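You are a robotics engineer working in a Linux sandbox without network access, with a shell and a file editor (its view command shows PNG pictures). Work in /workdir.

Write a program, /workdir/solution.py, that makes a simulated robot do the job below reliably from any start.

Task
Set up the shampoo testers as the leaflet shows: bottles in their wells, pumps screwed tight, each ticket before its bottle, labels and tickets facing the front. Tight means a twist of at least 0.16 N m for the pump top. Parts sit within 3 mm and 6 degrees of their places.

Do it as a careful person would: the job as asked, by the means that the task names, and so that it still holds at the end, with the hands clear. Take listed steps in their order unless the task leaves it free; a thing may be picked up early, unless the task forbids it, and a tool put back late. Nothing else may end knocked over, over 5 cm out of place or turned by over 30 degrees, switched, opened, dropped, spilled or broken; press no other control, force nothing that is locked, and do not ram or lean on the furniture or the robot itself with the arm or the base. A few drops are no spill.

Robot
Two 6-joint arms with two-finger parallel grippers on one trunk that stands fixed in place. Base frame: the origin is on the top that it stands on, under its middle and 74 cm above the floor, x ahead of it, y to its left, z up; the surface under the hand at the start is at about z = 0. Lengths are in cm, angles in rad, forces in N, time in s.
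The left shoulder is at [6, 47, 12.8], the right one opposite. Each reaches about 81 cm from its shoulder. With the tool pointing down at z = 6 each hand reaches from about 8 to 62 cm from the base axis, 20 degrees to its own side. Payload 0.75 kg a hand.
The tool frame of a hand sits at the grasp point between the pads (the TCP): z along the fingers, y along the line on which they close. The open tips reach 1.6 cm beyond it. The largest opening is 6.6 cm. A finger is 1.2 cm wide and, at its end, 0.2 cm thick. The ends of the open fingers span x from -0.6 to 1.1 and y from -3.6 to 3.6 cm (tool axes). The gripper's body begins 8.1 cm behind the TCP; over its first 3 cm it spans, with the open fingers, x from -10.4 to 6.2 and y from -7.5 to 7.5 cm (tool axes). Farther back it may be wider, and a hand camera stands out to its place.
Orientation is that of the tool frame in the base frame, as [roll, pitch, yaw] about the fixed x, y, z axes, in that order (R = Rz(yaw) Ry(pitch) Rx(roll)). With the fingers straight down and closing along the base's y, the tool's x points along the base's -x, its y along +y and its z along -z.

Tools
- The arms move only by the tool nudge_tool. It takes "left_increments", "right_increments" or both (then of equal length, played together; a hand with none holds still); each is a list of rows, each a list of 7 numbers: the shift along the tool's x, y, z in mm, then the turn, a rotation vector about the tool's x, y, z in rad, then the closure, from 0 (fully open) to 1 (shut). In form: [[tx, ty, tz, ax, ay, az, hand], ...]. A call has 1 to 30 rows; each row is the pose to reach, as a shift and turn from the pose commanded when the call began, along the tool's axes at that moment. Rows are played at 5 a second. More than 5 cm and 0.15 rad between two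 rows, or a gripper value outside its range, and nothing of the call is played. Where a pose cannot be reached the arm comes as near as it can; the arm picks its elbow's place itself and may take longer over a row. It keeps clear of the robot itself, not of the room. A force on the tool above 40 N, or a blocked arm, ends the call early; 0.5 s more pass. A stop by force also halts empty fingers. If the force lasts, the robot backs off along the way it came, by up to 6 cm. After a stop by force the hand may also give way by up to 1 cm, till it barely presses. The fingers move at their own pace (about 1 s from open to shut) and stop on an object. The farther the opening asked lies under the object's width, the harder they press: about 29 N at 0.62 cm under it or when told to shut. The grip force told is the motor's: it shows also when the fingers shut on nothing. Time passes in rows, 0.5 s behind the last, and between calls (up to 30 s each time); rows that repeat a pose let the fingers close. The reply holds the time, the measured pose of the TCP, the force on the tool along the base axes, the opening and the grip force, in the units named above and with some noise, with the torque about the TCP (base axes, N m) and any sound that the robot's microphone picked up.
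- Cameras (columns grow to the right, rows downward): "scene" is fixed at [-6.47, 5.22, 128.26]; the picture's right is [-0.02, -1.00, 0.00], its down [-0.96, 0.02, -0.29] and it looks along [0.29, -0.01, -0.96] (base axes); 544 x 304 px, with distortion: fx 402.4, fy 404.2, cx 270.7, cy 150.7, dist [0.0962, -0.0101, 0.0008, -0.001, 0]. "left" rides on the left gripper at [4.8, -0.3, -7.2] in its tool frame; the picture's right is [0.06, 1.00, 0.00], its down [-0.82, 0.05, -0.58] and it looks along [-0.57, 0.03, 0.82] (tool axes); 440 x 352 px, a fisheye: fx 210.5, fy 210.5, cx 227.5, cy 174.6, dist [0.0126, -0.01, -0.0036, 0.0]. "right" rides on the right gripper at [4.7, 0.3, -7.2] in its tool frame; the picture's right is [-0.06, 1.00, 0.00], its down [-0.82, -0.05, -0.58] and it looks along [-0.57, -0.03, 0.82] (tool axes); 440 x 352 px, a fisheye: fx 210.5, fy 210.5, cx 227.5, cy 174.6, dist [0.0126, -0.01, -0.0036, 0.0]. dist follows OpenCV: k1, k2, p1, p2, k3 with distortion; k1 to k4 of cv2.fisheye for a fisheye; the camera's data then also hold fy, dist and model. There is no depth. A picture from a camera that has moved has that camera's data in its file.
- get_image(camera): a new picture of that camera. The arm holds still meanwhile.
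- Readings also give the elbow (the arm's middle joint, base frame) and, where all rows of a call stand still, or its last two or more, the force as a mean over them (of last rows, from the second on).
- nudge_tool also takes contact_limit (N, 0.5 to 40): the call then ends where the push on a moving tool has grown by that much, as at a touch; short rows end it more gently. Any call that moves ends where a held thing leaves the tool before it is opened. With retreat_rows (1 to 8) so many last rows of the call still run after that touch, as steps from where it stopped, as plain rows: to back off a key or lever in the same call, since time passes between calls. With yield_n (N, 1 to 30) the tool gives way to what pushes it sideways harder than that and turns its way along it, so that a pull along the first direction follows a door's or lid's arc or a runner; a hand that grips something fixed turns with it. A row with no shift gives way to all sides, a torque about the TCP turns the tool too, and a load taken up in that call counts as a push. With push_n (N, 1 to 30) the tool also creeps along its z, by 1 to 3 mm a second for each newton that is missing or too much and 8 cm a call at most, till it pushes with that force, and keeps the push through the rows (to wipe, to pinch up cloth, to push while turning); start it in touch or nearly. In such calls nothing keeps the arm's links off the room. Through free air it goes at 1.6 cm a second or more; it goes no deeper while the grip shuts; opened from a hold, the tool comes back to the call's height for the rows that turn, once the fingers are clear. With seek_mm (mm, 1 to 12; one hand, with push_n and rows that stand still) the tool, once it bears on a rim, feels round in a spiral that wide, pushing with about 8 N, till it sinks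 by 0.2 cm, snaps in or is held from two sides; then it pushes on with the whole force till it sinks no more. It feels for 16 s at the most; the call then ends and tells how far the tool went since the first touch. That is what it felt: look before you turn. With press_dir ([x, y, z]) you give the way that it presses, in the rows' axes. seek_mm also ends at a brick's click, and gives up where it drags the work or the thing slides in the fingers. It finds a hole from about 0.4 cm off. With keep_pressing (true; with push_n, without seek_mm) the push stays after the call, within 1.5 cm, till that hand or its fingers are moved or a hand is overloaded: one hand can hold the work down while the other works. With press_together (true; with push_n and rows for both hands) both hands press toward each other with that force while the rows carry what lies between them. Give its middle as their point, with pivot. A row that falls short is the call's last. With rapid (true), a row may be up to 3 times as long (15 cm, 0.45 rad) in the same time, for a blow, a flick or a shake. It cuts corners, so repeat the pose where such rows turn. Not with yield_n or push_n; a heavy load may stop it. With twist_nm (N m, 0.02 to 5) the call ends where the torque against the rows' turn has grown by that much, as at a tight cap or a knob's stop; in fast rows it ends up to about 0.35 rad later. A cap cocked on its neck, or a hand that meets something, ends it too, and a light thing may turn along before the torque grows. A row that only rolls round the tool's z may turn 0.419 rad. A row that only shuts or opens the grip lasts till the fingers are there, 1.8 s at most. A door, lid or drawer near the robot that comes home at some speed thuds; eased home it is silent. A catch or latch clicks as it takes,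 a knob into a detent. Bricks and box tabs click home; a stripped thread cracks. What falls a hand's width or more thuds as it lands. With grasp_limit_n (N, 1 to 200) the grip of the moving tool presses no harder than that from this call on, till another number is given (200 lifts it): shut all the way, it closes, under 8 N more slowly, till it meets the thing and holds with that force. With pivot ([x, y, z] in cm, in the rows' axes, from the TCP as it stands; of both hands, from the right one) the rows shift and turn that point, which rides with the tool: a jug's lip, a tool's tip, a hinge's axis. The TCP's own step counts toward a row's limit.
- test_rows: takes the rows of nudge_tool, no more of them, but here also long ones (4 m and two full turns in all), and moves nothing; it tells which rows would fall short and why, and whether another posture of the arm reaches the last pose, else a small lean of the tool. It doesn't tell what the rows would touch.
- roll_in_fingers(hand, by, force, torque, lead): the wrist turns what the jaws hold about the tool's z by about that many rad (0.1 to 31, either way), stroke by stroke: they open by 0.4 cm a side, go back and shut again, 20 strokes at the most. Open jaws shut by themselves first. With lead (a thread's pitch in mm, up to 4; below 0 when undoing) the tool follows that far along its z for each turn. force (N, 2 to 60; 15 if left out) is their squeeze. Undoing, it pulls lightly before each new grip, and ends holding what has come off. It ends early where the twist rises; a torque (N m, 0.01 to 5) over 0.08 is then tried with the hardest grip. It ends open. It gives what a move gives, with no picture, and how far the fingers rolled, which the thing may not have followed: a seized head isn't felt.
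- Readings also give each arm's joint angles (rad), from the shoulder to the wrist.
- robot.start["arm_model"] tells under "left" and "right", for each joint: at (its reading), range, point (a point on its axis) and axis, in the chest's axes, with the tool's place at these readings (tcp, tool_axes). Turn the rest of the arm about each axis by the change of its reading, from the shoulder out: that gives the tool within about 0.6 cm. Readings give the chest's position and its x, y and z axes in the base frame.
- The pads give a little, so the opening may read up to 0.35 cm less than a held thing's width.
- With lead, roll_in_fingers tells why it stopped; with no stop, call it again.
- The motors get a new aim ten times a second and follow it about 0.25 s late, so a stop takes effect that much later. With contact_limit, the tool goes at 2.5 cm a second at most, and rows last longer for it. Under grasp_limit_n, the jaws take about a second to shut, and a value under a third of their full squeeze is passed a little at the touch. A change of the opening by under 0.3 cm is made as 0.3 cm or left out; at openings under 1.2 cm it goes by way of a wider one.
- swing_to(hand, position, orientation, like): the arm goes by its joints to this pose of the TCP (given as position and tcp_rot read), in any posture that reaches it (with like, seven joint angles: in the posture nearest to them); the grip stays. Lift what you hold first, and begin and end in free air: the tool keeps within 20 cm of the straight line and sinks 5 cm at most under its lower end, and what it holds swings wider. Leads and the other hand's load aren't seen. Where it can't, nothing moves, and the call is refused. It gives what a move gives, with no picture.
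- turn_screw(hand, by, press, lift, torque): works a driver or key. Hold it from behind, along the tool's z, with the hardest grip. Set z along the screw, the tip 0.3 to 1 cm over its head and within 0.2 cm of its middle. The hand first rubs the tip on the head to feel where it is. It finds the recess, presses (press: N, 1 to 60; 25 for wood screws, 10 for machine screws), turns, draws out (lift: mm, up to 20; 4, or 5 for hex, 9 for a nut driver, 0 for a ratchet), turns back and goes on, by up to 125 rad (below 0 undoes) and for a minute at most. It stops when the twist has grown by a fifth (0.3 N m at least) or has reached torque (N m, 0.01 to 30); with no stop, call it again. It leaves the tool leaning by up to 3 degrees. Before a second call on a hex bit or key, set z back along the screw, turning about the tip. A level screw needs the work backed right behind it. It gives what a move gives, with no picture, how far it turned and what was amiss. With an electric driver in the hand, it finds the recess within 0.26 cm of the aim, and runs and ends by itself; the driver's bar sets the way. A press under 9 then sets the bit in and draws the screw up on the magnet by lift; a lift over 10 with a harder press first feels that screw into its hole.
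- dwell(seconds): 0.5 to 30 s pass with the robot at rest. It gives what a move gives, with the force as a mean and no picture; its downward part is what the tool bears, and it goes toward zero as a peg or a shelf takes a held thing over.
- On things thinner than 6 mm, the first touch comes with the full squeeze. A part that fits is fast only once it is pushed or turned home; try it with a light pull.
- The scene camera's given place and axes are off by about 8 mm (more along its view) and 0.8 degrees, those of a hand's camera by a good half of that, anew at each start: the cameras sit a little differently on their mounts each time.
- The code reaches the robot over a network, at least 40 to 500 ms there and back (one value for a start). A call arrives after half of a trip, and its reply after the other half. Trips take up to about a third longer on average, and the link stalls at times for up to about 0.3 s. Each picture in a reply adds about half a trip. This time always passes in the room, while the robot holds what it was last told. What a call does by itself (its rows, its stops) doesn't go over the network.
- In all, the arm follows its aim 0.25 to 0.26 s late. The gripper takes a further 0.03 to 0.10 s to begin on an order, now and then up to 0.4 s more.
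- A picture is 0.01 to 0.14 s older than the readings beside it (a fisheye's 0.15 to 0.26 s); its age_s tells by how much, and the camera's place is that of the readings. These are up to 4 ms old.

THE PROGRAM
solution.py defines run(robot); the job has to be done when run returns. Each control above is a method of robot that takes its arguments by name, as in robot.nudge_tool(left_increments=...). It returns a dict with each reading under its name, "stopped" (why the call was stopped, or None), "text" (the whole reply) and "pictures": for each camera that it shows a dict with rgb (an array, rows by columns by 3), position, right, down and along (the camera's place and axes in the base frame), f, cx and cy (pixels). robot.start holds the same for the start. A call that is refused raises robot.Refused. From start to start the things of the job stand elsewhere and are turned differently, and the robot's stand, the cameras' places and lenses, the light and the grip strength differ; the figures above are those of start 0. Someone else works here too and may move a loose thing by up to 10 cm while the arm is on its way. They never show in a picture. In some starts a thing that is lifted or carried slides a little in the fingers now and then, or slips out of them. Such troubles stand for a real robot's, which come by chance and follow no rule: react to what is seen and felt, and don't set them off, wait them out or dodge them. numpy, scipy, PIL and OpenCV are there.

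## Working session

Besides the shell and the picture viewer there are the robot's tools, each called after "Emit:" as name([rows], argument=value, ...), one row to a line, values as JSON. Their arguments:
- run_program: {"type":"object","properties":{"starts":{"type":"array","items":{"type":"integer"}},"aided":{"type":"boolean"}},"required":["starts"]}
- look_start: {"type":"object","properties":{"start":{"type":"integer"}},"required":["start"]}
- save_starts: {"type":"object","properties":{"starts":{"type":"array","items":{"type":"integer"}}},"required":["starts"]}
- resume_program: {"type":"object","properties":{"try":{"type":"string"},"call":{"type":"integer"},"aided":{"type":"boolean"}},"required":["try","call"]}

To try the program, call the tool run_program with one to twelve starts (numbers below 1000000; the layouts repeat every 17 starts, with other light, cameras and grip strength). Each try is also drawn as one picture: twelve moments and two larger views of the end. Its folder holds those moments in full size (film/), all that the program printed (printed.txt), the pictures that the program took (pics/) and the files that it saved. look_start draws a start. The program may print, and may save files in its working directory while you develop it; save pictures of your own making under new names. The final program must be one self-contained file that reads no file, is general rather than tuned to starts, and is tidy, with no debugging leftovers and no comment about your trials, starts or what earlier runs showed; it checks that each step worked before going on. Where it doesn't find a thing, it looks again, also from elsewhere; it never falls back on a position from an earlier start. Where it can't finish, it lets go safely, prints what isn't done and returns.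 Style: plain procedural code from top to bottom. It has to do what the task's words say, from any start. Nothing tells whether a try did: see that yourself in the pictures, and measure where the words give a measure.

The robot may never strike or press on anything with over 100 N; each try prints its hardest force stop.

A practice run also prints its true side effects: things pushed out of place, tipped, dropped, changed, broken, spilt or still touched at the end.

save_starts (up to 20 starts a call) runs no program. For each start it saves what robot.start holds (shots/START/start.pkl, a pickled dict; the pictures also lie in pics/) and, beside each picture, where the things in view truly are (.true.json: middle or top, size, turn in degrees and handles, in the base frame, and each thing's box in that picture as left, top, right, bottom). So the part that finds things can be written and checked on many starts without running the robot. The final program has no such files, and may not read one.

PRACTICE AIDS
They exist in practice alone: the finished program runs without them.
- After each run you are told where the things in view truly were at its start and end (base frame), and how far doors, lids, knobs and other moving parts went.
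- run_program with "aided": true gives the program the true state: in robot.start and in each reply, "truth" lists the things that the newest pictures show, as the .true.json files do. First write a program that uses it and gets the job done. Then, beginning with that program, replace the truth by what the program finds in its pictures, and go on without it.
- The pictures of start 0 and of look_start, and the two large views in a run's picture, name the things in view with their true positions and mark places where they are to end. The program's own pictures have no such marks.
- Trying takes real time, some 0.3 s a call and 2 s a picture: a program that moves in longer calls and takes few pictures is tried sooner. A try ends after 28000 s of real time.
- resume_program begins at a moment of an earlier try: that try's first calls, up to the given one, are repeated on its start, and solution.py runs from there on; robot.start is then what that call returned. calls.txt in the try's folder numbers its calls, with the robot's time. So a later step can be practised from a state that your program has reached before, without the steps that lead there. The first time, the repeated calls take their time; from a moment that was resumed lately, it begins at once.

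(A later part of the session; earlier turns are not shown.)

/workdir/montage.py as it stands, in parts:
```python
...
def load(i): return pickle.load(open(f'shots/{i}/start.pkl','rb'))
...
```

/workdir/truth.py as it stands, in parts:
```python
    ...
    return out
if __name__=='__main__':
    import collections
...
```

```bash
cd /workdir && ls -R runs/003_start0 | head -40; cut -c1-400 runs/003_start0/printed.txt | grep -v "^right_\|^chest" | head -50; head -8 runs/003_start0/calls.txt
```

```text
runs/003_start0:
calls.txt
film
film.png
pics
printed.txt
solution.py

runs/003_start0/film:
00_0s.png
01_0s.png
02_6s.png
03_6s.png
04_11s.png
05_11s.png
06_16s.png
07_16s.png
08_22s.png
09_22s.png
10_22s.png
11_22s.png

runs/003_start0/pics:
000_left.json
000_left.png
000_right.json
000_right.png
000_scene.json
000_scene.png
003_left.json
003_left.png
['Refused', 'start'] /workdir/runs/003_start0 3.13.15 (main, Aug  5 2026, 12:25:43) [GCC 15.3.0]
dict_keys(['stopped', 'text', 'clock', 'left_position', 'left_tcp_rot', 'left_force', 'left_wrist_torque', 'left_opening', 'left_gripper_force', 'left_joint angles', 'left_elbow', 'right_position', 'right_tcp_rot', 'right_force', 'right_wrist_torque', 'right_opening', 'right_gripper_force', 'right_joint angles', 'right_elbow', 'chest position', 'chest axes', 'truth', 'pictures', 'arm_model'])
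1.0468227863311768 clock: 1.6
left_position: [33.87, 9.65, 26.99]
left_tcp_rot: [3.122, -0.012, 3.138]
left_force: [-4.3, 5.3, -3.8]
left_wrist_torque: [-0.07, 0.01, -0.01]
left_opening: 6.61
left_gripper_force: 0.1
left_joint angles: [0.93, 0.466, 0.0, 0.764, 0.0, 1.936, 0.925]
left_elbow: [17.19, 31.9, 36.92]
left joints allow a turn about the tool's z of: [3.84, -2.094]
0.9386541843414307 clock: 3.2
left_position: [33.88, 9.63, 27.01]
left_tcp_rot: [3.122, -0.012, 3.138]
left_force: [-5.3, 6.1, -3.5]
left_mean force: [-4.75, 6.03, -4.3]
left_wrist_torque: [-0.04, -0.02, 0.0]
left_opening: 6.61
left_gripper_force: 0.1
left_joint angles: [0.93, 0.468, 0.0, 0.761, 0.0, 1.937, 0.925]
left_elbow: [17.3, 31.9, 36.9]
0.6775786876678467 taken ['stopped', 'text', 'taken', 'truth', 'pictures'] ['left']
[{'name': 'tester stand', 'centre': [40.1, -0.7, 1.7], 'size': [29.0, 12.4, 3.4], 'yaw': -93.0, 'tilt': 0, 'foot_top_z': [0.0, 3.4]}, {'name': 'wild fig tester', 'centre': [33.3, 19.0, 5.3], 'size': [4.4, 4.4, 10.5], 'yaw': -68.0, 'tilt': 0, 'foot_top_z': [0.0, 10.5]}, {'name': 'wild fig ticket', 'centre': [28.6, 0.0, 3.1], 'size': [6.0, 0.3, 5.2], 'yaw': -93.0, 'tilt': 0, 'foot_top_z': [0.5, 5.7]
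0.5106520652770996 {'stopped': None, 'text': 'left hand would fall short: row 1 (row 1: joint 5 at its end (1 is at the shoulder); short by 35.4 cm and 0.0 rad; no clear posture reaches the last pose from here)', 'left hand would fall short': 'row 1 (row 1: joint 5 at its end (1 is at the shoulder); short by 35.4 cm and 0.0 rad; no clear posture reaches the last pose from here)', 'truth': [{'name'
4.6 [33.89, 9.63, 27.02] [3.122, -0.012, 3.138] [-4.1, 5.6, -2.6] []
5.6 [33.89, 9.63, 27.02] [3.122, -0.012, 3.138] [-0.5, 1.1, 0.7] []
6.7 [33.93, 9.57, 26.99] [3.124, -0.012, 3.138] [2.7, -3.3, 2.9] []
7.7 [33.91, 9.59, 26.89] [3.122, -0.012, 3.138] [3.1, -4.2, 2.8] []
8.7 [33.91, 9.64, 26.54] [3.117, -0.018, 3.138] [4.7, -7.2, 3.4] []
9.8 [33.92, 9.69, 26.49] [3.116, -0.019, 3.136] [3.5, -6.7, 4.7] []
10.8 [33.87, 9.76, 26.35] [3.114, -0.02, 3.136] [3.3, -7.1, 4.1] []
11.8 [33.93, 9.83, 26.37] [3.114, -0.02, 3.136] [5.2, -7.3, 3.9] []
12.9 [33.94, 9.85, 26.36] [3.114, -0.02, 3.136] [3.9, -5.8, 1.4]
13.9 [33.94, 9.88, 26.38] [3.112, -0.02, 3.136] [-0.1, -1.1, -1.3]
14.9 [33.88, 9.92, 26.4] [3.112, -0.021, 3.136] [-1.4, 2.4, -3.5]
16.0 [33.9, 9.92, 26.54] [3.114, -0.02, 3.138] [-2.3, 3.7, -3.9]
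17.0 [33.91, 9.91, 26.58] [3.114, -0.02, 3.136] [-1.6, 3.0, -2.3]
18.0 [33.95, 9.85, 26.74] [3.119, -0.016, 3.136] [-3.6, 5.8, -3.3]
19.1 [33.96, 9.82, 26.98] [3.122, -0.012, 3.136] [-4.0, 6.2, -4.4]
20.1 [34.01, 9.68, 26.89] [3.122, -0.012, 3.138] [-4.4, 6.9, -4.2]
1.0960896015167236 clock: 21.8
left_position: [34.0, 9.66, 26.9]
left_tcp_rot: [3.122, -0.012, 3.138]
left_force: [-3.7, 6.1, -4.2]
left_wrist_torque: [-0.03, -0.01, -0.03]
left_opening: 6.61
left_gripper_force: 0.1
left_joint angles: [0.929, 0.468, 0.0, 0.764, -0.002, 1.934, 0.922]
left_elbow: [17.29, 31.89, 36.91]
1 1.6 s nudge_tool
2 3.2 s dwell
3 3.4 s get_image
4 3.6 s test_rows
5 4.6 s nudge_tool
6 5.6 s nudge_tool
7 6.7 s nudge_tool
8 7.7 s nudge_tool
```

View /workdir/runs/003_start0/film.png

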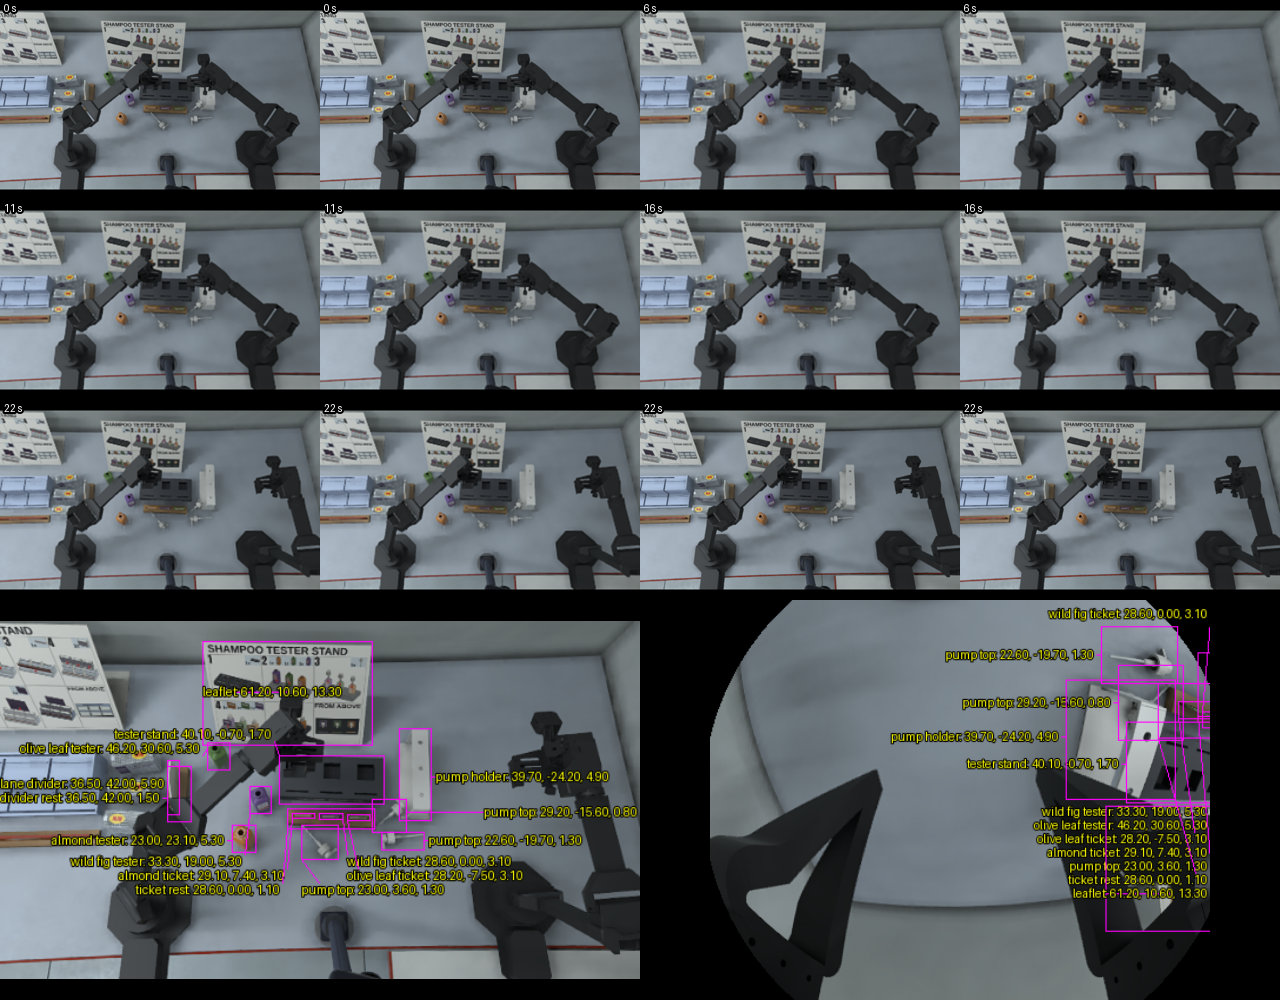

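```bash
cd /workdir && cat > dev.py <<'EOF'
import numpy as np, pickle, cv2
from scipy.spatial.transform import Rotation as Rot
SIDE={'left':-1,'right':1}
UP,FORE,HAND,BEND=30.594,30.0,19.98,0.1974
def rz(a): c,s=np.cos(a),np.sin(a); return np.array([[c,-s,0],[s,c,0],[0,0,1.]])
def ry(a): c,s=np.cos(a),np.sin(a); return np.array([[c,0,s],[0,1,0],[-s,0,c]])
def rx(a): c,s=np.cos(a),np.sin(a); return np.array([[1,0,0],[0,c,-s],[0,s,c]])
def pose(R=np.eye(3),p=(0,0,0)):
    T=np.eye(4); T[:3,:3]=R; T[:3,3]=p; return T
inv=np.linalg.inv
def sh(h): return np.array([6,-47*SIDE[h],12.8])
def fk(h,q):
    s=SIDE[h]; A=rz(s*q[0]); e=sh(h)+A@ry(q[1]+BEND)[:,2]*UP
    B=A@ry(q[1]+q[2]); w=e+B[:,2]*FORE
    R=B@rz(s*q[3])@ry(q[4])@rz(s*q[5])
    return pose(R,w+R[:,2]*HAND)
def ik(h,T):
    s=SIDE[h]; w=T[:3,3]-T[:3,2]*HAND-sh(h)
    a=np.arctan2(w[1],w[0]); r=np.hypot(w[0],w[1]); d=np.linalg.norm(w)
    c=(d*d-UP**2-FORE**2)/(2*UP*FORE)
    if abs(c)>1: return None
    e=np.arccos(c); u=np.arctan2(r,w[2])-np.arctan2(FORE*np.sin(e),UP+FORE*c)
    M=(rz(a)@ry(u+e)).T@T[:3,:3]
    return np.array([s*a,u-BEND,e+BEND,s*np.arctan2(M[1,2],M[0,2]),np.arccos(np.clip(M[2,2],-1,1)),s*np.arctan2(M[2,1],-M[2,0])])
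def read(r,h): return pose(Rot.from_euler('xyz',r[h+'_tcp_rot']).as_matrix(),r[h+'_position'])
def joints(r,h): return np.delete(r[h+'_joint angles'],2)
DOWN=ry(np.pi)
CMD={}; GRIP={'left':0,'right':0}; LOG=[]
def row(h,T):
    D=inv(CMD[h])@T
    return [*(D[:3,3]*10).tolist(),*Rot.from_matrix(D[:3,:3]).as_rotvec().tolist(),GRIP[h]]
def swing(robot,h,T,like=None):
    q=ik(h,T)
    r=robot.swing_to(hand=h,position=T[:3,3].tolist(),orientation=Rot.from_matrix(T[:3,:3]).as_euler('xyz').tolist(),like=np.insert(q,2,0).tolist())
    CMD[h]=T.copy(); return r
def line(robot,h,T,step=3.0,**kw):
    A=CMD[h]; rv=Rot.from_matrix(A[:3,:3].T@T[:3,:3]).as_rotvec(); d=T[:3,3]-A[:3,3]
    n=int(max(1,np.ceil(np.linalg.norm(d)/step),np.ceil(np.linalg.norm(rv)/0.14)))
    Ts=[pose(A[:3,:3]@Rot.from_rotvec(rv*k/n).as_matrix(),A[:3,3]+d*k/n) for k in range(1,n+1)]+[T]
    for i in range(0,len(Ts),30):
        r=robot.nudge_tool(**{h+'_increments':[row(h,X) for X in Ts[i:i+30]]},**kw)
        CMD[h]=Ts[i:i+30][-1].copy()
        if r['stopped']: print('STOP',r['stopped']); break
    return r
def snap(robot,h,r,tag=''):
    g=robot.get_image(camera=h)
    LOG.append(dict(h=h,pic=g['pictures'][h],r={k:v for k,v in r.items() if k not in('text','pictures','truth')},truth=g.get('truth'),tag=tag,cmd={k:v.copy() for k,v in CMD.items()}))
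def save(): pickle.dump(LOG,open('log.pkl','wb'))
EOF
python3 -c "
from dev import *
for i in range(4):
  s=pickle.load(open(f'shots/{i}/start.pkl','rb'))
  for h in SIDE:
    m=s['arm_model'][h]; q=np.delete(m['at'],2); T=fk(h,q)
    print(np.round(T[:3,3]-[0,0,12.8]-m['tcp'],3),np.abs(T[:3,:3].T-m['tool_axes']).max().round(4),np.abs(ik(h,T)-q).max().round(6), np.round(T[:3,3]-s[h+'_position'],2))
    p=s['pictures'][h]; C=pose(np.array([p['right'],p['down'],p['along']]).T,p['position']); D=inv(read(s,h))@C
    print('   cam',D[:3,3].round(2),D[:3,:3].T.round(3).tolist())
"
cat > solution.py <<'EOF'
import sys; sys.path.insert(0,'/workdir')
from dev import *
def run(robot):
    T0={'left':pose(DOWN,[33,15,22]),'right':pose(DOWN,[25,-30,22])}
    for h in SIDE: r=swing(robot,h,T0[h])
    q0={h:ik(h,T0[h]) for h in SIDE}
    seq=list(np.arange(0,0.041,0.004))+list(np.arange(0.036,-0.041,-0.004))+list(np.arange(-0.036,0.041,0.004))+[0,-0.04,0,0.04,0,-0.02,0.02,0]
    data=[]
    sg=np.array([1,1,-1,1,1,1])
    for a in seq:
        kw={}; Ts={}
        for h in SIDE:
            Ts[h]=fk(h,q0[h]+a*sg); kw[h+'_increments']=[row(h,Ts[h])]*2
        r=robot.nudge_tool(**kw); CMD.update(Ts)
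        data.append([a]+[x for h in SIDE for x in [*((joints(r,h)-q0[h])*sg),*((ik(h,read(r,h))-q0[h])*sg),*r[h+'_force'],*r[h+'_wrist_torque']]])
    np.save('data.npy',data)
EOF
```

```text
[ 0.015 -0.035 -0.022] 0.0008 0.0 [ 0.02 -0.04 -0.02]
   cam [ 4.86 -0.19 -7.14] [[0.059, 0.998, 0.001], [-0.816, 0.048, -0.575], [-0.574, 0.033, 0.818]]
[ 0.02   0.04  -0.015] 0.0008 0.0 [ 0.01  0.02 -0.  ]
   cam [ 4.74  0.29 -7.1 ] [[-0.061, 0.998, 0.0], [-0.817, -0.05, -0.575], [-0.574, -0.035, 0.818]]
[ 0.024 -0.03  -0.006] 0.0007 0.0 [ 0.04 -0.04 -0.01]
   cam [ 4.64 -0.25 -7.15] [[0.061, 0.998, -0.002], [-0.817, 0.049, -0.574], [-0.573, 0.037, 0.819]]
[ 0.018  0.032 -0.023] 0.0008 0.0 [ 0.02  0.04 -0.02]
   cam [ 4.72  0.29 -7.07] [[-0.06, 0.998, -0.001], [-0.817, -0.05, -0.574], [-0.573, -0.033, 0.819]]
[ 0.04  -0.009 -0.002] 0.0009 0.0 [0.03 0.   0.01]
   cam [ 4.64 -0.29 -7.14] [[0.06, 0.998, 0.001], [-0.818, 0.05, -0.574], [-0.573, 0.033, 0.819]]
[ 0.01   0.019 -0.043] 0.0009 0.0 [ 0.01  0.02 -0.03]
   cam [ 4.75  0.27 -7.1 ] [[-0.059, 0.998, 0.001], [-0.817, -0.048, -0.575], [-0.574, -0.034, 0.818]]
[ 0.025 -0.04  -0.027] 0.0008 0.0 [ 0.03 -0.06 -0.02]
   cam [ 4.78 -0.19 -7.15] [[0.06, 0.998, 0.0], [-0.816, 0.049, -0.576], [-0.575, 0.035, 0.817]]
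[ 0.012  0.031 -0.028] 0.001 0.0 [ 0.    0.02 -0.03]
   cam [ 4.75  0.29 -7.09] [[-0.059, 0.998, -0.001], [-0.816, -0.049, -0.576], [-0.575, -0.033, 0.817]]
```

Emit:
run_program(starts=[0,18])

```text
start 0: the program ran to its end; ended at 64 s after 61 calls; force stops 0; side effects: none; picture: runs/004_start0/film.png
truly, at the start (base frame, cm): tester stand middle [40.1, -0.7, 1.7], turned -93.0 degrees; wild fig tester middle [33.3, 19.0, 5.3], turned -68.0 degrees; wild fig ticket middle [28.6, 0.0, 3.1], turned -93.0 degrees; olive leaf tester middle [46.2, 30.6, 5.3], turned -146.0 degrees; olive leaf ticket middle [28.2, -7.5, 3.1], turned -93.0 degrees; almond tester middle [23.0, 23.1, 5.3], turned 61.0 degrees; almond ticket middle [29.1, 7.4, 3.1], turned -93.0 degrees; pump top middle [23.0, 3.6, 1.3], turned -50.0 degrees; pump top middle [22.6, -19.7, 1.3], turned -175.0 degrees; pump top middle [29.2, -15.6, 0.8], turned 51.0 degrees; ticket rest middle [28.6, 0.0, 1.1], turned -93.0 degrees; pump holder middle [39.7, -24.2, 4.9], turned -93.0 degrees; leaflet middle [61.2, 10.6, 13.3], turned -92.0 degrees; lane divider middle [36.5, 42.0, 5.9], turned 0.0 degrees; divider rest middle [36.5, 42.0, 1.5], turned 0.0 degrees
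truly, at the end (base frame, cm): tester stand middle [40.1, -0.7, 1.7], turned -93.0 degrees; wild fig tester middle [33.3, 19.0, 5.3], turned -68.0 degrees; wild fig ticket middle [28.6, 0.0, 3.1], turned -93.0 degrees; olive leaf tester middle [46.2, 30.6, 5.3], turned -146.0 degrees; olive leaf ticket middle [28.2, -7.5, 3.1], turned -93.0 degrees; almond tester middle [23.0, 23.1, 5.3], turned 61.0 degrees; almond ticket middle [29.1, 7.4, 3.1], turned -93.0 degrees; pump top middle [23.0, 3.6, 1.3], turned -50.0 degrees; pump top middle [22.6, -19.7, 1.3], turned -175.0 degrees; pump top middle [29.2, -15.6, 0.8], turned 51.0 degrees; pump holder middle [39.7, -24.2, 4.9], turned -93.0 degrees; ticket rest middle [28.6, 0.0, 1.1], turned -93.0 degrees; leaflet middle [61.2, 10.6, 13.3], turned -92.0 degrees; lane divider middle [36.5, 42.0, 5.9], turned 0.0 degrees; divider rest middle [36.5, 42.0, 1.5], turned 0.0 degrees; new bud box middle [36.8, 53.2, 3.8], turned -93.0 degrees

start 18: the program ran to its end; ended at 71 s after 61 calls; force stops 0; side effects: none; picture: runs/004_start18/film.png
truly, at the start (base frame, cm): tester stand middle [40.1, 8.1, 1.7], turned 77.0 degrees; wild fig tester middle [34.6, 30.2, 5.3], turned 113.0 degrees; wild fig ticket middle [20.1, 13.1, 3.1], turned -63.0 degrees; olive leaf tester middle [44.0, 33.2, 5.3], turned -127.0 degrees; olive leaf ticket middle [23.5, 6.4, 3.1], turned -63.0 degrees; almond tester middle [17.8, 30.8, 5.3], turned 14.0 degrees; almond ticket middle [16.7, 19.8, 3.1], turned -63.0 degrees; pump top middle [13.1, -19.8, 1.3], turned -58.0 degrees; pump top middle [47.2, -19.5, 1.3], turned -93.0 degrees; pump top middle [17.8, -16.6, 1.3], turned -179.0 degrees; pump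 holder middle [27.8, -18.7, 4.9], turned -85.0 degrees; ticket rest middle [20.1, 13.1, 1.1], turned -63.0 degrees; lane divider middle [36.5, 47.0, 5.9], turned 0.0 degrees; divider rest middle [36.5, 47.0, 1.5], turned 0.0 degrees; leaflet middle [64.7, 12.3, 13.3], turned -93.0 degrees; new bud box middle [36.8, 58.2, 3.8], turned -93.0 degrees
truly, at the end (base frame, cm): tester stand middle [40.1, 8.1, 1.7], turned 77.0 degrees; wild fig tester middle [34.6, 30.2, 5.3], turned 113.0 degrees; wild fig ticket middle [20.1, 13.1, 3.1], turned -63.0 degrees; olive leaf tester middle [44.0, 33.2, 5.3], turned -127.0 degrees; olive leaf ticket middle [23.5, 6.4, 3.1], turned -63.0 degrees; almond tester middle [17.8, 30.8, 5.3], turned 14.0 degrees; almond ticket middle [16.7, 19.8, 3.1], turned -63.0 degrees; pump top middle [13.1, -19.8, 1.3], turned -58.0 degrees; pump top middle [47.2, -19.5, 1.3], turned -93.0 degrees; pump top middle [17.8, -16.6, 1.3], turned -179.0 degrees; pump holder middle [27.8, -18.7, 4.9], turned -85.0 degrees; ticket rest middle [20.1, 13.1, 1.1], turned -63.0 degrees; leaflet middle [64.7, 12.3, 13.3], turned -93.0 degrees; lane divider middle [36.5, 47.0, 5.9], turned 0.0 degrees; divider rest middle [36.5, 47.0, 1.5], turned 0.0 degrees
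```

```bash
cd /workdir && python3 -c "import matplotlib; print(matplotlib.__version__)"; python3 -c "import numba" ; python3 -c "import sklearn"; which gcc cc; python3 -c "
import numpy as np
np.set_printoptions(linewidth=200,suppress=True,precision=1)
for s in (0,18):
    d=np.load(f'runs/004_start{s}/data.npy')
    for i in list(range(0,51,3))+list(range(51,59)):
        r=d[i]
        print(f'{r[0]*1000:4.0f}',np.round((r[1:7]-r[0])*1000).astype(int),np.round((r[19:25]-r[0])*1000).astype(int), r[13:16], np.round(r[16:19]*100).astype(int))
"
```

```text
   0 [ 4 28 -1 -2  2  1] [ 3 19  1  2  4 -2] [ 3.8 -5.2  1.6] [1 3 5]
  12 [ -6  16  -9  -2   5 -11] [ -4   5 -12   0  -1  -7] [-2.1  3.9 -2.5] [-1 -4 -7]
  24 [ -7   6 -16  -1  -3 -11] [ -2   3 -19  -1  -4  -4] [-3.1  3.7 -2.4] [-3 -5 -6]
  36 [ -4   3 -23  -6  -5  -4] [ -3   5 -19  -3   0  -2] [-2.9  4.6 -2.1] [-4 -4 -4]
  32 [  2  12 -12  -1  -2   0] [ 8 15 -8  3  4  8] [ 0.8 -1.8  0.2] [ 3 -1  5]
  20 [ 4 24  0  3  4  4] [ 6 18  2  3  4  6] [-0.1 -0.5 -0.1] [-7  0  7]
   8 [ 5 29  0  6  2  2] [ 6 18  0  4  3  4] [ 4. -5.  0.] [-4 -1  4]
  -4 [ 3 31  3  4  4 -2] [-3 23  4  6  7 -7] [ 3.9 -5.2  2.1] [4 2 6]
 -16 [  1  22 -11   4  -7  -2] [ 2 15  0  7  3 -4] [ 2.  -2.3 -0.2] [-1 -2  9]
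 -28 [ 3 30 -1  5  4 -4] [ 5 17  0  4  4  0] [ 3.3 -4.8  1.1] [-5  3  2]
 -40 [-1 28 -3  5  5 -1] [ 1 17  3  5  8 -4] [ 1.2 -2.7 -0.4] [-6 -4  7]
 -28 [ -6  16 -15  -3  -3  -4] [-6 10 -9  0  1 -7] [-0.9  0.3 -0.7] [ 7  1 -7]
 -16 [ -8   8 -15  -1   2  -8] [ -5   3 -17  -1  -4  -5] [-3.1  3.6 -3.1] [ 0 -6 -5]
  -4 [ -4  10 -13  -5   2  -2] [ -7  10 -14  -3   0  -3] [-3.3  3.5 -3. ] [-4 -7 -6]
   8 [ -9   6 -19  -3  -8  -5] [  0   2 -19  -3  -5   2] [-2.   2.1 -1. ] [ 3 -5 -8]
  20 [ -2   8 -16  -8  -1   0] [ -8   4 -20   1  -5  -6] [-2.8  3.9 -1.8] [-4 -8 -4]
  32 [ -1   7 -15  -8   1   0] [ -6   1 -20  -2  -5  -3] [-2.7  4.4 -2.6] [ 3 -7 -2]
   0 [ 3 23 -8  3  0  4] [-2 24  3  3 -1  0] [ 3.  -5.2  1.3] [4 3 7]
 -40 [-6 28 -5  2  0 -3] [ 1 20  1  3 -3  5] [ 3.6 -4.2  1.9] [1 5 3]
   0 [ -6   9 -17  -3   3 -11] [  0  12 -18  -2 -10   0] [-3.   3.7 -2.8] [ 1 -5 -4]
  40 [ -6  13 -13  -3   0  -6] [  1   7 -14  -7  -1   0] [-3.3  3.9 -2.7] [-2 -5 -5]
   0 [ 3 37  8  0  0  3] [ 1 17  1  0  3  1] [ 3.4 -4.5  1.2] [-4  6  5]
 -20 [ 0 38  9  4  4  2] [ 4 19  4  3  5  4] [ 3.2 -4.4  1. ] [-4  5  4]
  20 [ -2  12 -14  -4  -1  -5] [ -8   0 -22  -3  -5  -8] [-2.7  4.5 -3. ] [-3 -6 -3]
   0 [ 4 28 -4  2 -4 -1] [-2 19  0  0  4 -2] [ 3.7 -4.8  0.6] [2 6 1]
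   0 [ -1   9 -15   2  -2 -10] [ 3 19  0  2  1 -4] [-3.   3.2 -1.6] [-3 -7 -3]
  12 [ -4   4 -20  -3  -7  -6] [ -2   7 -14  -3  -6  -5] [-1.4  3.6 -1.8] [-1 -4 -7]
  24 [ -2   4 -18  -3  -5  -2] [ -4   3 -16  -5   0  -7] [-1.4  3.  -1.7] [ 2  6 -8]
  36 [ -2   8 -14  -6  -1  -2] [ -2   4 -14  -6   0  -3] [-2.8  4.7 -2.3] [-6 -6 -4]
  32 [ 2 17 -3  5  1  4] [ 2 13 -8 -1  0  1] [ 0.1 -1.4 -0.1] [3 5 4]
  20 [ 4 29  2  3  3  4] [ 7 21  2  1  5  6] [ 3.2 -4.6  1.3] [5 5 6]
   8 [ 7 31  0 -1  2  3] [ 7 18  0  2  2  6] [ 2.5 -4.   0.9] [-1  6  2]
  -4 [ 5 31  1  4  2  0] [ 2 19 -2  6  1  0] [ 3.7 -5.2  1.2] [-6  3  3]
 -16 [ 6 29 -1  4  2  6] [ 5 19  0  2  5  3] [ 4.3 -4.6  1.6] [ 2 10  4]
 -28 [ 6 32  1  4  7  4] [-2 19  2  9  4 -4] [ 4.2 -4.3  2. ] [3 6 4]
 -40 [ 6 26 -5  2 -2  1] [ 1 20  1  2  6 -1] [ 4.1 -4.8  1.3] [2 3 5]
 -28 [ -6  14 -13  -2   2  -1] [ -4   8 -11  -2  -4  -6] [-1.2  2.  -0.8] [ 1 -3 -4]
 -16 [ -8   6 -16   2  -1  -4] [ -4   1 -19  -3  -4  -7] [-2.7  3.9 -2.2] [-3 -5 -4]
  -4 [ -4   6 -18   2  -3  -6] [ -5   2 -17  -3  -4  -7] [-3.4  3.  -1.3] [-8 -5  1]
   8 [ -5  10 -12  -3   2  -4] [ -3   2 -17  -5  -4  -5] [-3.8  5.3 -2.2] [-3 -9 -8]
  20 [ -3   7 -16   1  -1  -2] [ -3   4 -17  -6  -2  -5] [-3.7  3.7 -0.8] [-3 -6  4]
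  32 [ -5   3 -21  -2  -8  -5] [ -8   6 -13  -1   2  -8] [-0.6  3.3 -2.3] [ 6 -2 -4]
   0 [ 1 35  6  3  5  3] [ 7 17 -2  2  3  7] [ 4.  -5.2  2.3] [5 4 5]
 -40 [ 1 32  4  3  7  3] [ 5 15  1  5  6  5] [ 3.7 -4.8  1.6] [1 8 1]
   0 [ -1   9 -15  -2  -2  -8] [  0   1 -18  -5  -3  -2] [-3.1  3.6 -2.6] [-2 -1 -8]
  40 [  1  11 -11  -7   0  -4] [ -4   5 -16  -5  -2  -7] [-4.2  4.5 -2. ] [ 0 -5 -3]
   0 [ 6 30  3  0  3  3] [ 8 15 -2  0  1 10] [ 3.2 -5.2  2. ] [2 7 4]
 -20 [ 3 31  0 -1  1  2] [ 6 16 -1  1  2  6] [ 3.5 -3.7  1.6] [-3  6 -1]
  20 [ -3   8 -14  -3  -1  -3] [ -5   7 -13  -3   2  -6] [-1.9  4.5 -2.2] [-1 -7 -7]
   0 [ 4 28  6  2  5  3] [ 7 19  0  3  1  5] [ 2.5 -3.9  1.3] [0 5 6]Traceback (most recent call last):
  File "<string>", line 1, in <module>
    import matplotlib; print(matplotlib.__version__)
    ^^^^^^^^^^^^^^^^^
ModuleNotFoundError: No module named 'matplotlib'
Traceback (most recent call last):
  File "<string>", line 1, in <module>
    import numba
ModuleNotFoundError: No module named 'numba'
Traceback (most recent call last):
  File "<string>", line 1, in <module>
    import sklearn
ModuleNotFoundError: No module named 'sklearn'
which: no gcc in (/usr/local/sbin:/usr/local/bin:/usr/sbin:/usr/bin:/sbin:/bin)
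which: no cc in (/usr/local/sbin:/usr/local/bin:/usr/sbin:/usr/bin:/sbin:/bin)
```

```bash
cd /workdir && cat > solution.py <<'EOF'
import sys; sys.path.insert(0,'/workdir')
from dev import *
np.set_printoptions(linewidth=200,suppress=True,precision=2)
def run(robot):
    T0={'left':pose(DOWN,[33,15,22]),'right':pose(DOWN,[25,-30,22])}
    for h in SIDE: r=swing(robot,h,T0[h])
    q0={h:ik(h,T0[h]) for h in SIDE}
    sg=np.array([1,1,-1,1,1,1])
    def go(seq,tag):
        kw={}; Ts={}
        for h in SIDE:
            kw[h+'_increments']=[row(h,fk(h,q0[h]+a*sg)) for a in seq]
            Ts[h]=fk(h,q0[h]+seq[-1]*sg)
        r=robot.nudge_tool(**kw); CMD.update(Ts)
        print(tag,*[np.round(((joints(r,h)-q0[h])*sg-seq[-1])*1000).astype(int) for h in SIDE],r['left_position'],r['right_position'])
    for k in range(4): go([0,0],'hold')
    for k in range(5): go([-.02,-.04,-.02,0,0],'fast')
    for k in range(3): go([0,0,0,0],'hold')
    for k in range(5): go([-.02,-.04,-.04,-.03,-.02,-.015,-.01,-.007,-.004,-.002,0,0],'slow')
    for k in range(4): go([.03,.03,-.025,-.025,.02,.02,-.017,-.017,.014,.014,-.012,-.012,.01,.01,-.008,-.008,.006,.006,-.004,-.004,0,0],'dith')
    for k in range(12): go([0.001*k]*2,'creep')
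EOF
```

```text
(no output)
```

Emit:
run_program(starts=[0])

```text
start 0: the program ran to its end; ended at 67 s after 35 calls; force stops 0; side effects: none; picture: runs/005_start0/film.png
truly, at the start (base frame, cm): tester stand middle [40.1, -0.7, 1.7], turned -93.0 degrees; wild fig tester middle [33.3, 19.0, 5.3], turned -68.0 degrees; wild fig ticket middle [28.6, 0.0, 3.1], turned -93.0 degrees; olive leaf tester middle [46.2, 30.6, 5.3], turned -146.0 degrees; olive leaf ticket middle [28.2, -7.5, 3.1], turned -93.0 degrees; almond tester middle [23.0, 23.1, 5.3], turned 61.0 degrees; almond ticket middle [29.1, 7.4, 3.1], turned -93.0 degrees; pump top middle [23.0, 3.6, 1.3], turned -50.0 degrees; pump top middle [22.6, -19.7, 1.3], turned -175.0 degrees; pump top middle [29.2, -15.6, 0.8], turned 51.0 degrees; ticket rest middle [28.6, 0.0, 1.1], turned -93.0 degrees; pump holder middle [39.7, -24.2, 4.9], turned -93.0 degrees; leaflet middle [61.2, 10.6, 13.3], turned -92.0 degrees; lane divider middle [36.5, 42.0, 5.9], turned 0.0 degrees; divider rest middle [36.5, 42.0, 1.5], turned 0.0 degrees
truly, at the end (base frame, cm): tester stand middle [40.1, -0.7, 1.7], turned -93.0 degrees; wild fig tester middle [33.3, 19.0, 5.3], turned -68.0 degrees; wild fig ticket middle [28.6, 0.0, 3.1], turned -93.0 degrees; olive leaf tester middle [46.2, 30.6, 5.3], turned -146.0 degrees; olive leaf ticket middle [28.2, -7.5, 3.1], turned -93.0 degrees; almond tester middle [23.0, 23.1, 5.3], turned 61.0 degrees; almond ticket middle [29.1, 7.4, 3.1], turned -93.0 degrees; pump top middle [23.0, 3.6, 1.3], turned -50.0 degrees; pump top middle [22.6, -19.7, 1.3], turned -175.0 degrees; pump top middle [29.2, -15.6, 0.8], turned 51.0 degrees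; pump holder middle [39.7, -24.2, 4.9], turned -93.0 degrees; ticket rest middle [28.6, 0.0, 1.1], turned -93.0 degrees; leaflet middle [61.2, 10.6, 13.3], turned -92.0 degrees; lane divider middle [36.5, 42.0, 5.9], turned 0.0 degrees; divider rest middle [36.5, 42.0, 1.5], turned 0.0 degrees; new bud box middle [36.8, 53.2, 3.8], turned -93.0 degrees
 -7  -1] [ -9   5 -19   2  -4 -11] [32.78, 15.36, 21.11] [24.88, -30.35, 21.31]
hold [  1   2 -27  -3  -7   1] [ -6   6 -18   2  -4  -7] [32.78, 15.34, 21.13] [24.86, -30.28, 21.32]
hold [  1   2 -25  -3  -7   1] [ -6   6 -18   2  -4  -7] [32.79, 15.32, 21.14] [24.87, -30.26, 21.34]
hold [  1   2 -25  -3  -7   1] [ -6   6 -16   2  -4  -7] [32.79, 15.3, 21.16] [24.88, -30.25, 21.36]
slow [ -4  11 -15  -3  -2  -3] [ -2   1 -21  -3  -4   0] [33.09, 15.33, 21.09] [24.78, -30.37, 21.35]
slow [ -3   6 -18  -5   0  -1] [ -2   1 -21  -2  -4   0] [32.94, 15.41, 21.24] [24.8, -30.35, 21.36]
slow [ -3   6 -15  -3   2   1] [ -6   1 -19  -3  -3  -2] [32.97, 15.34, 21.31] [24.88, -30.38, 21.4]
slow [ -4   9 -15  -2  -2  -1] [ -4   6 -12  -2   3   0] [32.99, 15.27, 21.18] [24.85, -30.28, 21.47]
slow [ -3   7 -15  -3  -2  -1] [ -2   1 -21  -2  -1   0] [33.0, 15.31, 21.24] [24.73, -30.37, 21.41]
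dith [ -1  16 -11  -2   0  -3] [ -2   8 -11   2  -3   0] [33.0, 15.11, 21.02] [24.9, -30.12, 21.49]
dith [ -1  16 -13   3  -7  -3] [ 7  6 -9 -3 -1  1] [33.01, 14.98, 20.89] [24.83, -30.03, 21.58]
dith [-1 20 -6 -2 -2 -1] [ 5 12 -6 -2  3  3] [33.09, 14.97, 21.0] [24.87, -30.01, 21.56]
dith [  4  18 -10   0  -4   3] [ 1 10 -9 -3 -1  0] [32.87, 14.88, 20.93] [24.93, -30.11, 21.52]
creep [  4  18 -10   0  -4   3] [ 1 10 -9 -3 -1  0] [32.87, 14.88, 20.93] [24.93, -30.11, 21.51]
creep [  3  17 -11  -1  -5   2] [  2   9 -10  -4  -2   0] [32.88, 14.88, 20.94] [24.91, -30.08, 21.51]
creep [  2  16 -12  -2  -6   1] [  1   8 -11   0   1  -1] [32.88, 14.88, 20.94] [24.79, -30.07, 21.52]
creep [  1  15 -13  -1   0   0] [  0   7 -12  -1   0  -2] [32.75, 14.98, 20.96] [24.78, -30.07, 21.53]
creep [  0  14 -14  -2  -1  -1] [ -1   6 -13  -2  -5  -3] [32.75, 14.97, 20.97] [24.82, -30.03, 21.53]
creep [ -1  13 -15  -3  -2  -2] [ -2   5 -14  -3  -2  -4] [32.76, 14.97, 20.97] [24.77, -30.07, 21.53]
creep [ -2  12 -16  -4  -3  -3] [ -3   4 -13  -4  -2  -5] [32.76, 14.96, 20.98] [24.76, -30.07, 21.54]
creep [ -3  11 -15  -5  -4  -4] [  0   3 -14  -5  -3   0] [32.76, 14.95, 20.99] [24.7, -29.98, 21.55]
creep [ -4  10 -16  -6  -5  -5] [  0   2 -15  -6  -4  -1] [32.76, 14.94, 20.99] [24.7, -29.98, 21.56]
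creep [ -5   9 -17  -4   1  -6] [ -1   8 -15  -4   4  -2] [32.64, 15.0, 21.02] [24.64, -29.94, 21.46]
creep [ -4  10 -13  -5   2  -6] [ -2   7 -14  -5   3  -3] [32.65, 14.91, 21.08] [24.65, -29.93, 21.48]
creep [ -5   9 -14  -6   1  -7] [ -3   8 -13  -4   2  -4] [32.66, 14.89, 21.09] [24.67, -29.88, 21.46]
```

```bash
cd /workdir && cat > solution.py <<'EOF'
import sys; sys.path.insert(0,'/workdir')
from dev import *
def T(p,yaw=0,pitch=0): return pose(rz(np.radians(yaw))@ry(np.pi-np.radians(pitch)),p)
def run(robot):
    r=swing(robot,'right',T([25,-40,22]))
    r=swing(robot,'left',T([33,12,22]))
    h='left'
    def see(h,X,tag):
        r=line(robot,h,X); r=robot.dwell(seconds=0.5); snap(robot,h,r,tag); return r
    see(h,T([33.3,19,20],22),'fig')
    see(h,T([33.3,19,14],22),'fig')
    see(h,T([28,17,14],22,25),'fig')
    see(h,T([27,19,17],0,25),'fig')
    see(h,T([38,8,17],0,0),'stand')
    see(h,T([38,6,8],-3,0),'stand')
    see(h,T([36,3,9],-3,0),'stand')
    see(h,T([36,0,12],-45,20),'stand')
    see(h,T([29,5,12],-3,0),'ticket')
    see(h,T([24,5,9],-3,10),'ticket')
    see(h,T([29,6,9],-93,0),'ticket')
    see(h,T([26,5,16],-45,0),'ticket')
    see(h,T([25,22,22],-45,0),'almond')
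    see(h,T([25,40,25],0,0),'park')
    h='right'
    see(h,T([25,-18,18],0,0),'pump')
    see(h,T([22,-20,9],0,0),'pump')
    see(h,T([21.5,-18,4.5],0,0),'pump')
    see(h,T([21.5,-17,4.5],90,0),'pump')
    see(h,T([25,-14,9],45,0),'pump')
    see(h,T([25,-14,16],0,0),'pump')
    see(h,T([36,-22,16],0,0),'holder')
    see(h,T([36,-14,16],-60,0),'holder')
    see(h,T([36,-34,16],70,15),'holder')
    see(h,T([25,-40,22],0,0),'park')
    for g in (0.33,0.53,0.75,0.95,1.0,0):
        GRIP['left']=GRIP['right']=g
        r=robot.nudge_tool(left_increments=[row('left',CMD['left'])]*6,right_increments=[row('right',CMD['right'])]*6)
        snap(robot,'right',r,'grip'); snap(robot,'left',r,'grip')
    save()
EOF
cat > show.py <<'EOF'
import sys,pickle,cv2,numpy as np
def sheet(ims,cols,scale=1.0,out='tmp/a.png',labels=None):
    ims=[cv2.resize(i,None,fx=scale,fy=scale,interpolation=cv2.INTER_CUBIC if scale>1 else cv2.INTER_AREA) for i in ims]
    H=max(i.shape[0] for i in ims); W=max(i.shape[1] for i in ims)
    ims=[np.pad(i,((0,H-i.shape[0]),(0,W-i.shape[1]),(0,0))) for i in ims]
    if labels:
        for i,l in zip(ims,labels): cv2.putText(i,str(l),(4,16),0,0.5,(255,255,0),1)
    while len(ims)%cols: ims.append(np.zeros_like(ims[0]))
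    cv2.imwrite(out,np.vstack([np.hstack(ims[i:i+cols]) for i in range(0,len(ims),cols)])[:,:,::-1])
def gam(im,g=0.7): return (255*(im/255.)**g).astype(np.uint8)
if __name__=='__main__':
    L=pickle.load(open(sys.argv[1]+'/log.pkl','rb'))
    idx=eval(sys.argv[2]); cols=int(sys.argv[3]); sc=float(sys.argv[4])
    sheet([gam(L[i]['pic']['rgb']) for i in idx],cols,sc,labels=[f"{i} {L[i]['h']} {L[i]['tag']}" for i in idx])
EOF
```

```text
(no output)
```

Emit:
run_program(starts=[0], aided=true)

```text
start 0: the program ran to its end; ended at 100 s after 92 calls; force stops 0; side effects: none; picture: runs/006_start0/film.png
truly, at the start (base frame, cm): tester stand middle [40.1, -0.7, 1.7], turned -93.0 degrees; wild fig tester middle [33.3, 19.0, 5.3], turned -68.0 degrees; wild fig ticket middle [28.6, 0.0, 3.1], turned -93.0 degrees; olive leaf tester middle [46.2, 30.6, 5.3], turned -146.0 degrees; olive leaf ticket middle [28.2, -7.5, 3.1], turned -93.0 degrees; almond tester middle [23.0, 23.1, 5.3], turned 61.0 degrees; almond ticket middle [29.1, 7.4, 3.1], turned -93.0 degrees; pump top middle [23.0, 3.6, 1.3], turned -50.0 degrees; pump top middle [22.6, -19.7, 1.3], turned -175.0 degrees; pump top middle [29.2, -15.6, 0.8], turned 51.0 degrees; ticket rest middle [28.6, 0.0, 1.1], turned -93.0 degrees; pump holder middle [39.7, -24.2, 4.9], turned -93.0 degrees; leaflet middle [61.2, 10.6, 13.3], turned -92.0 degrees; lane divider middle [36.5, 42.0, 5.9], turned 0.0 degrees; divider rest middle [36.5, 42.0, 1.5], turned 0.0 degrees
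truly, at the end (base frame, cm): tester stand middle [40.1, -0.7, 1.7], turned -93.0 degrees; wild fig tester middle [33.3, 19.0, 5.3], turned -68.0 degrees; wild fig ticket middle [28.6, 0.0, 3.1], turned -93.0 degrees; olive leaf tester middle [46.2, 30.6, 5.3], turned -146.0 degrees; olive leaf ticket middle [28.2, -7.5, 3.1], turned -93.0 degrees; almond tester middle [23.0, 23.1, 5.3], turned 61.0 degrees; almond ticket middle [29.1, 7.4, 3.1], turned -93.0 degrees; pump top middle [23.0, 3.6, 1.3], turned -50.0 degrees; pump top middle [22.6, -19.7, 1.3], turned -175.0 degrees; pump top middle [29.2, -15.6, 0.8], turned 51.0 degrees; lane divider middle [36.5, 42.0, 5.9], turned 0.0 degrees; new bud box middle [28.0, 53.2, 3.8], turned 86.0 degrees; divider rest middle [36.5, 42.0, 1.5], turned 0.0 degrees; new bud box middle [36.8, 53.2, 3.8], turned -93.0 degrees; pump holder middle [39.7, -24.2, 4.9], turned -93.0 degrees; new bud box middle [45.6, 53.2, 3.8], turned -82.0 degrees
```

```bash
cd /workdir && python3 show.py runs/006_start0 "range(12)" 4 1.0 && cp tmp/a.png tmp/b.png && python3 show.py runs/006_start0 "[14,15,16,17,18,20,21,22,24,26,30,32]" 4 1.0
```

```text
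(no output)
```

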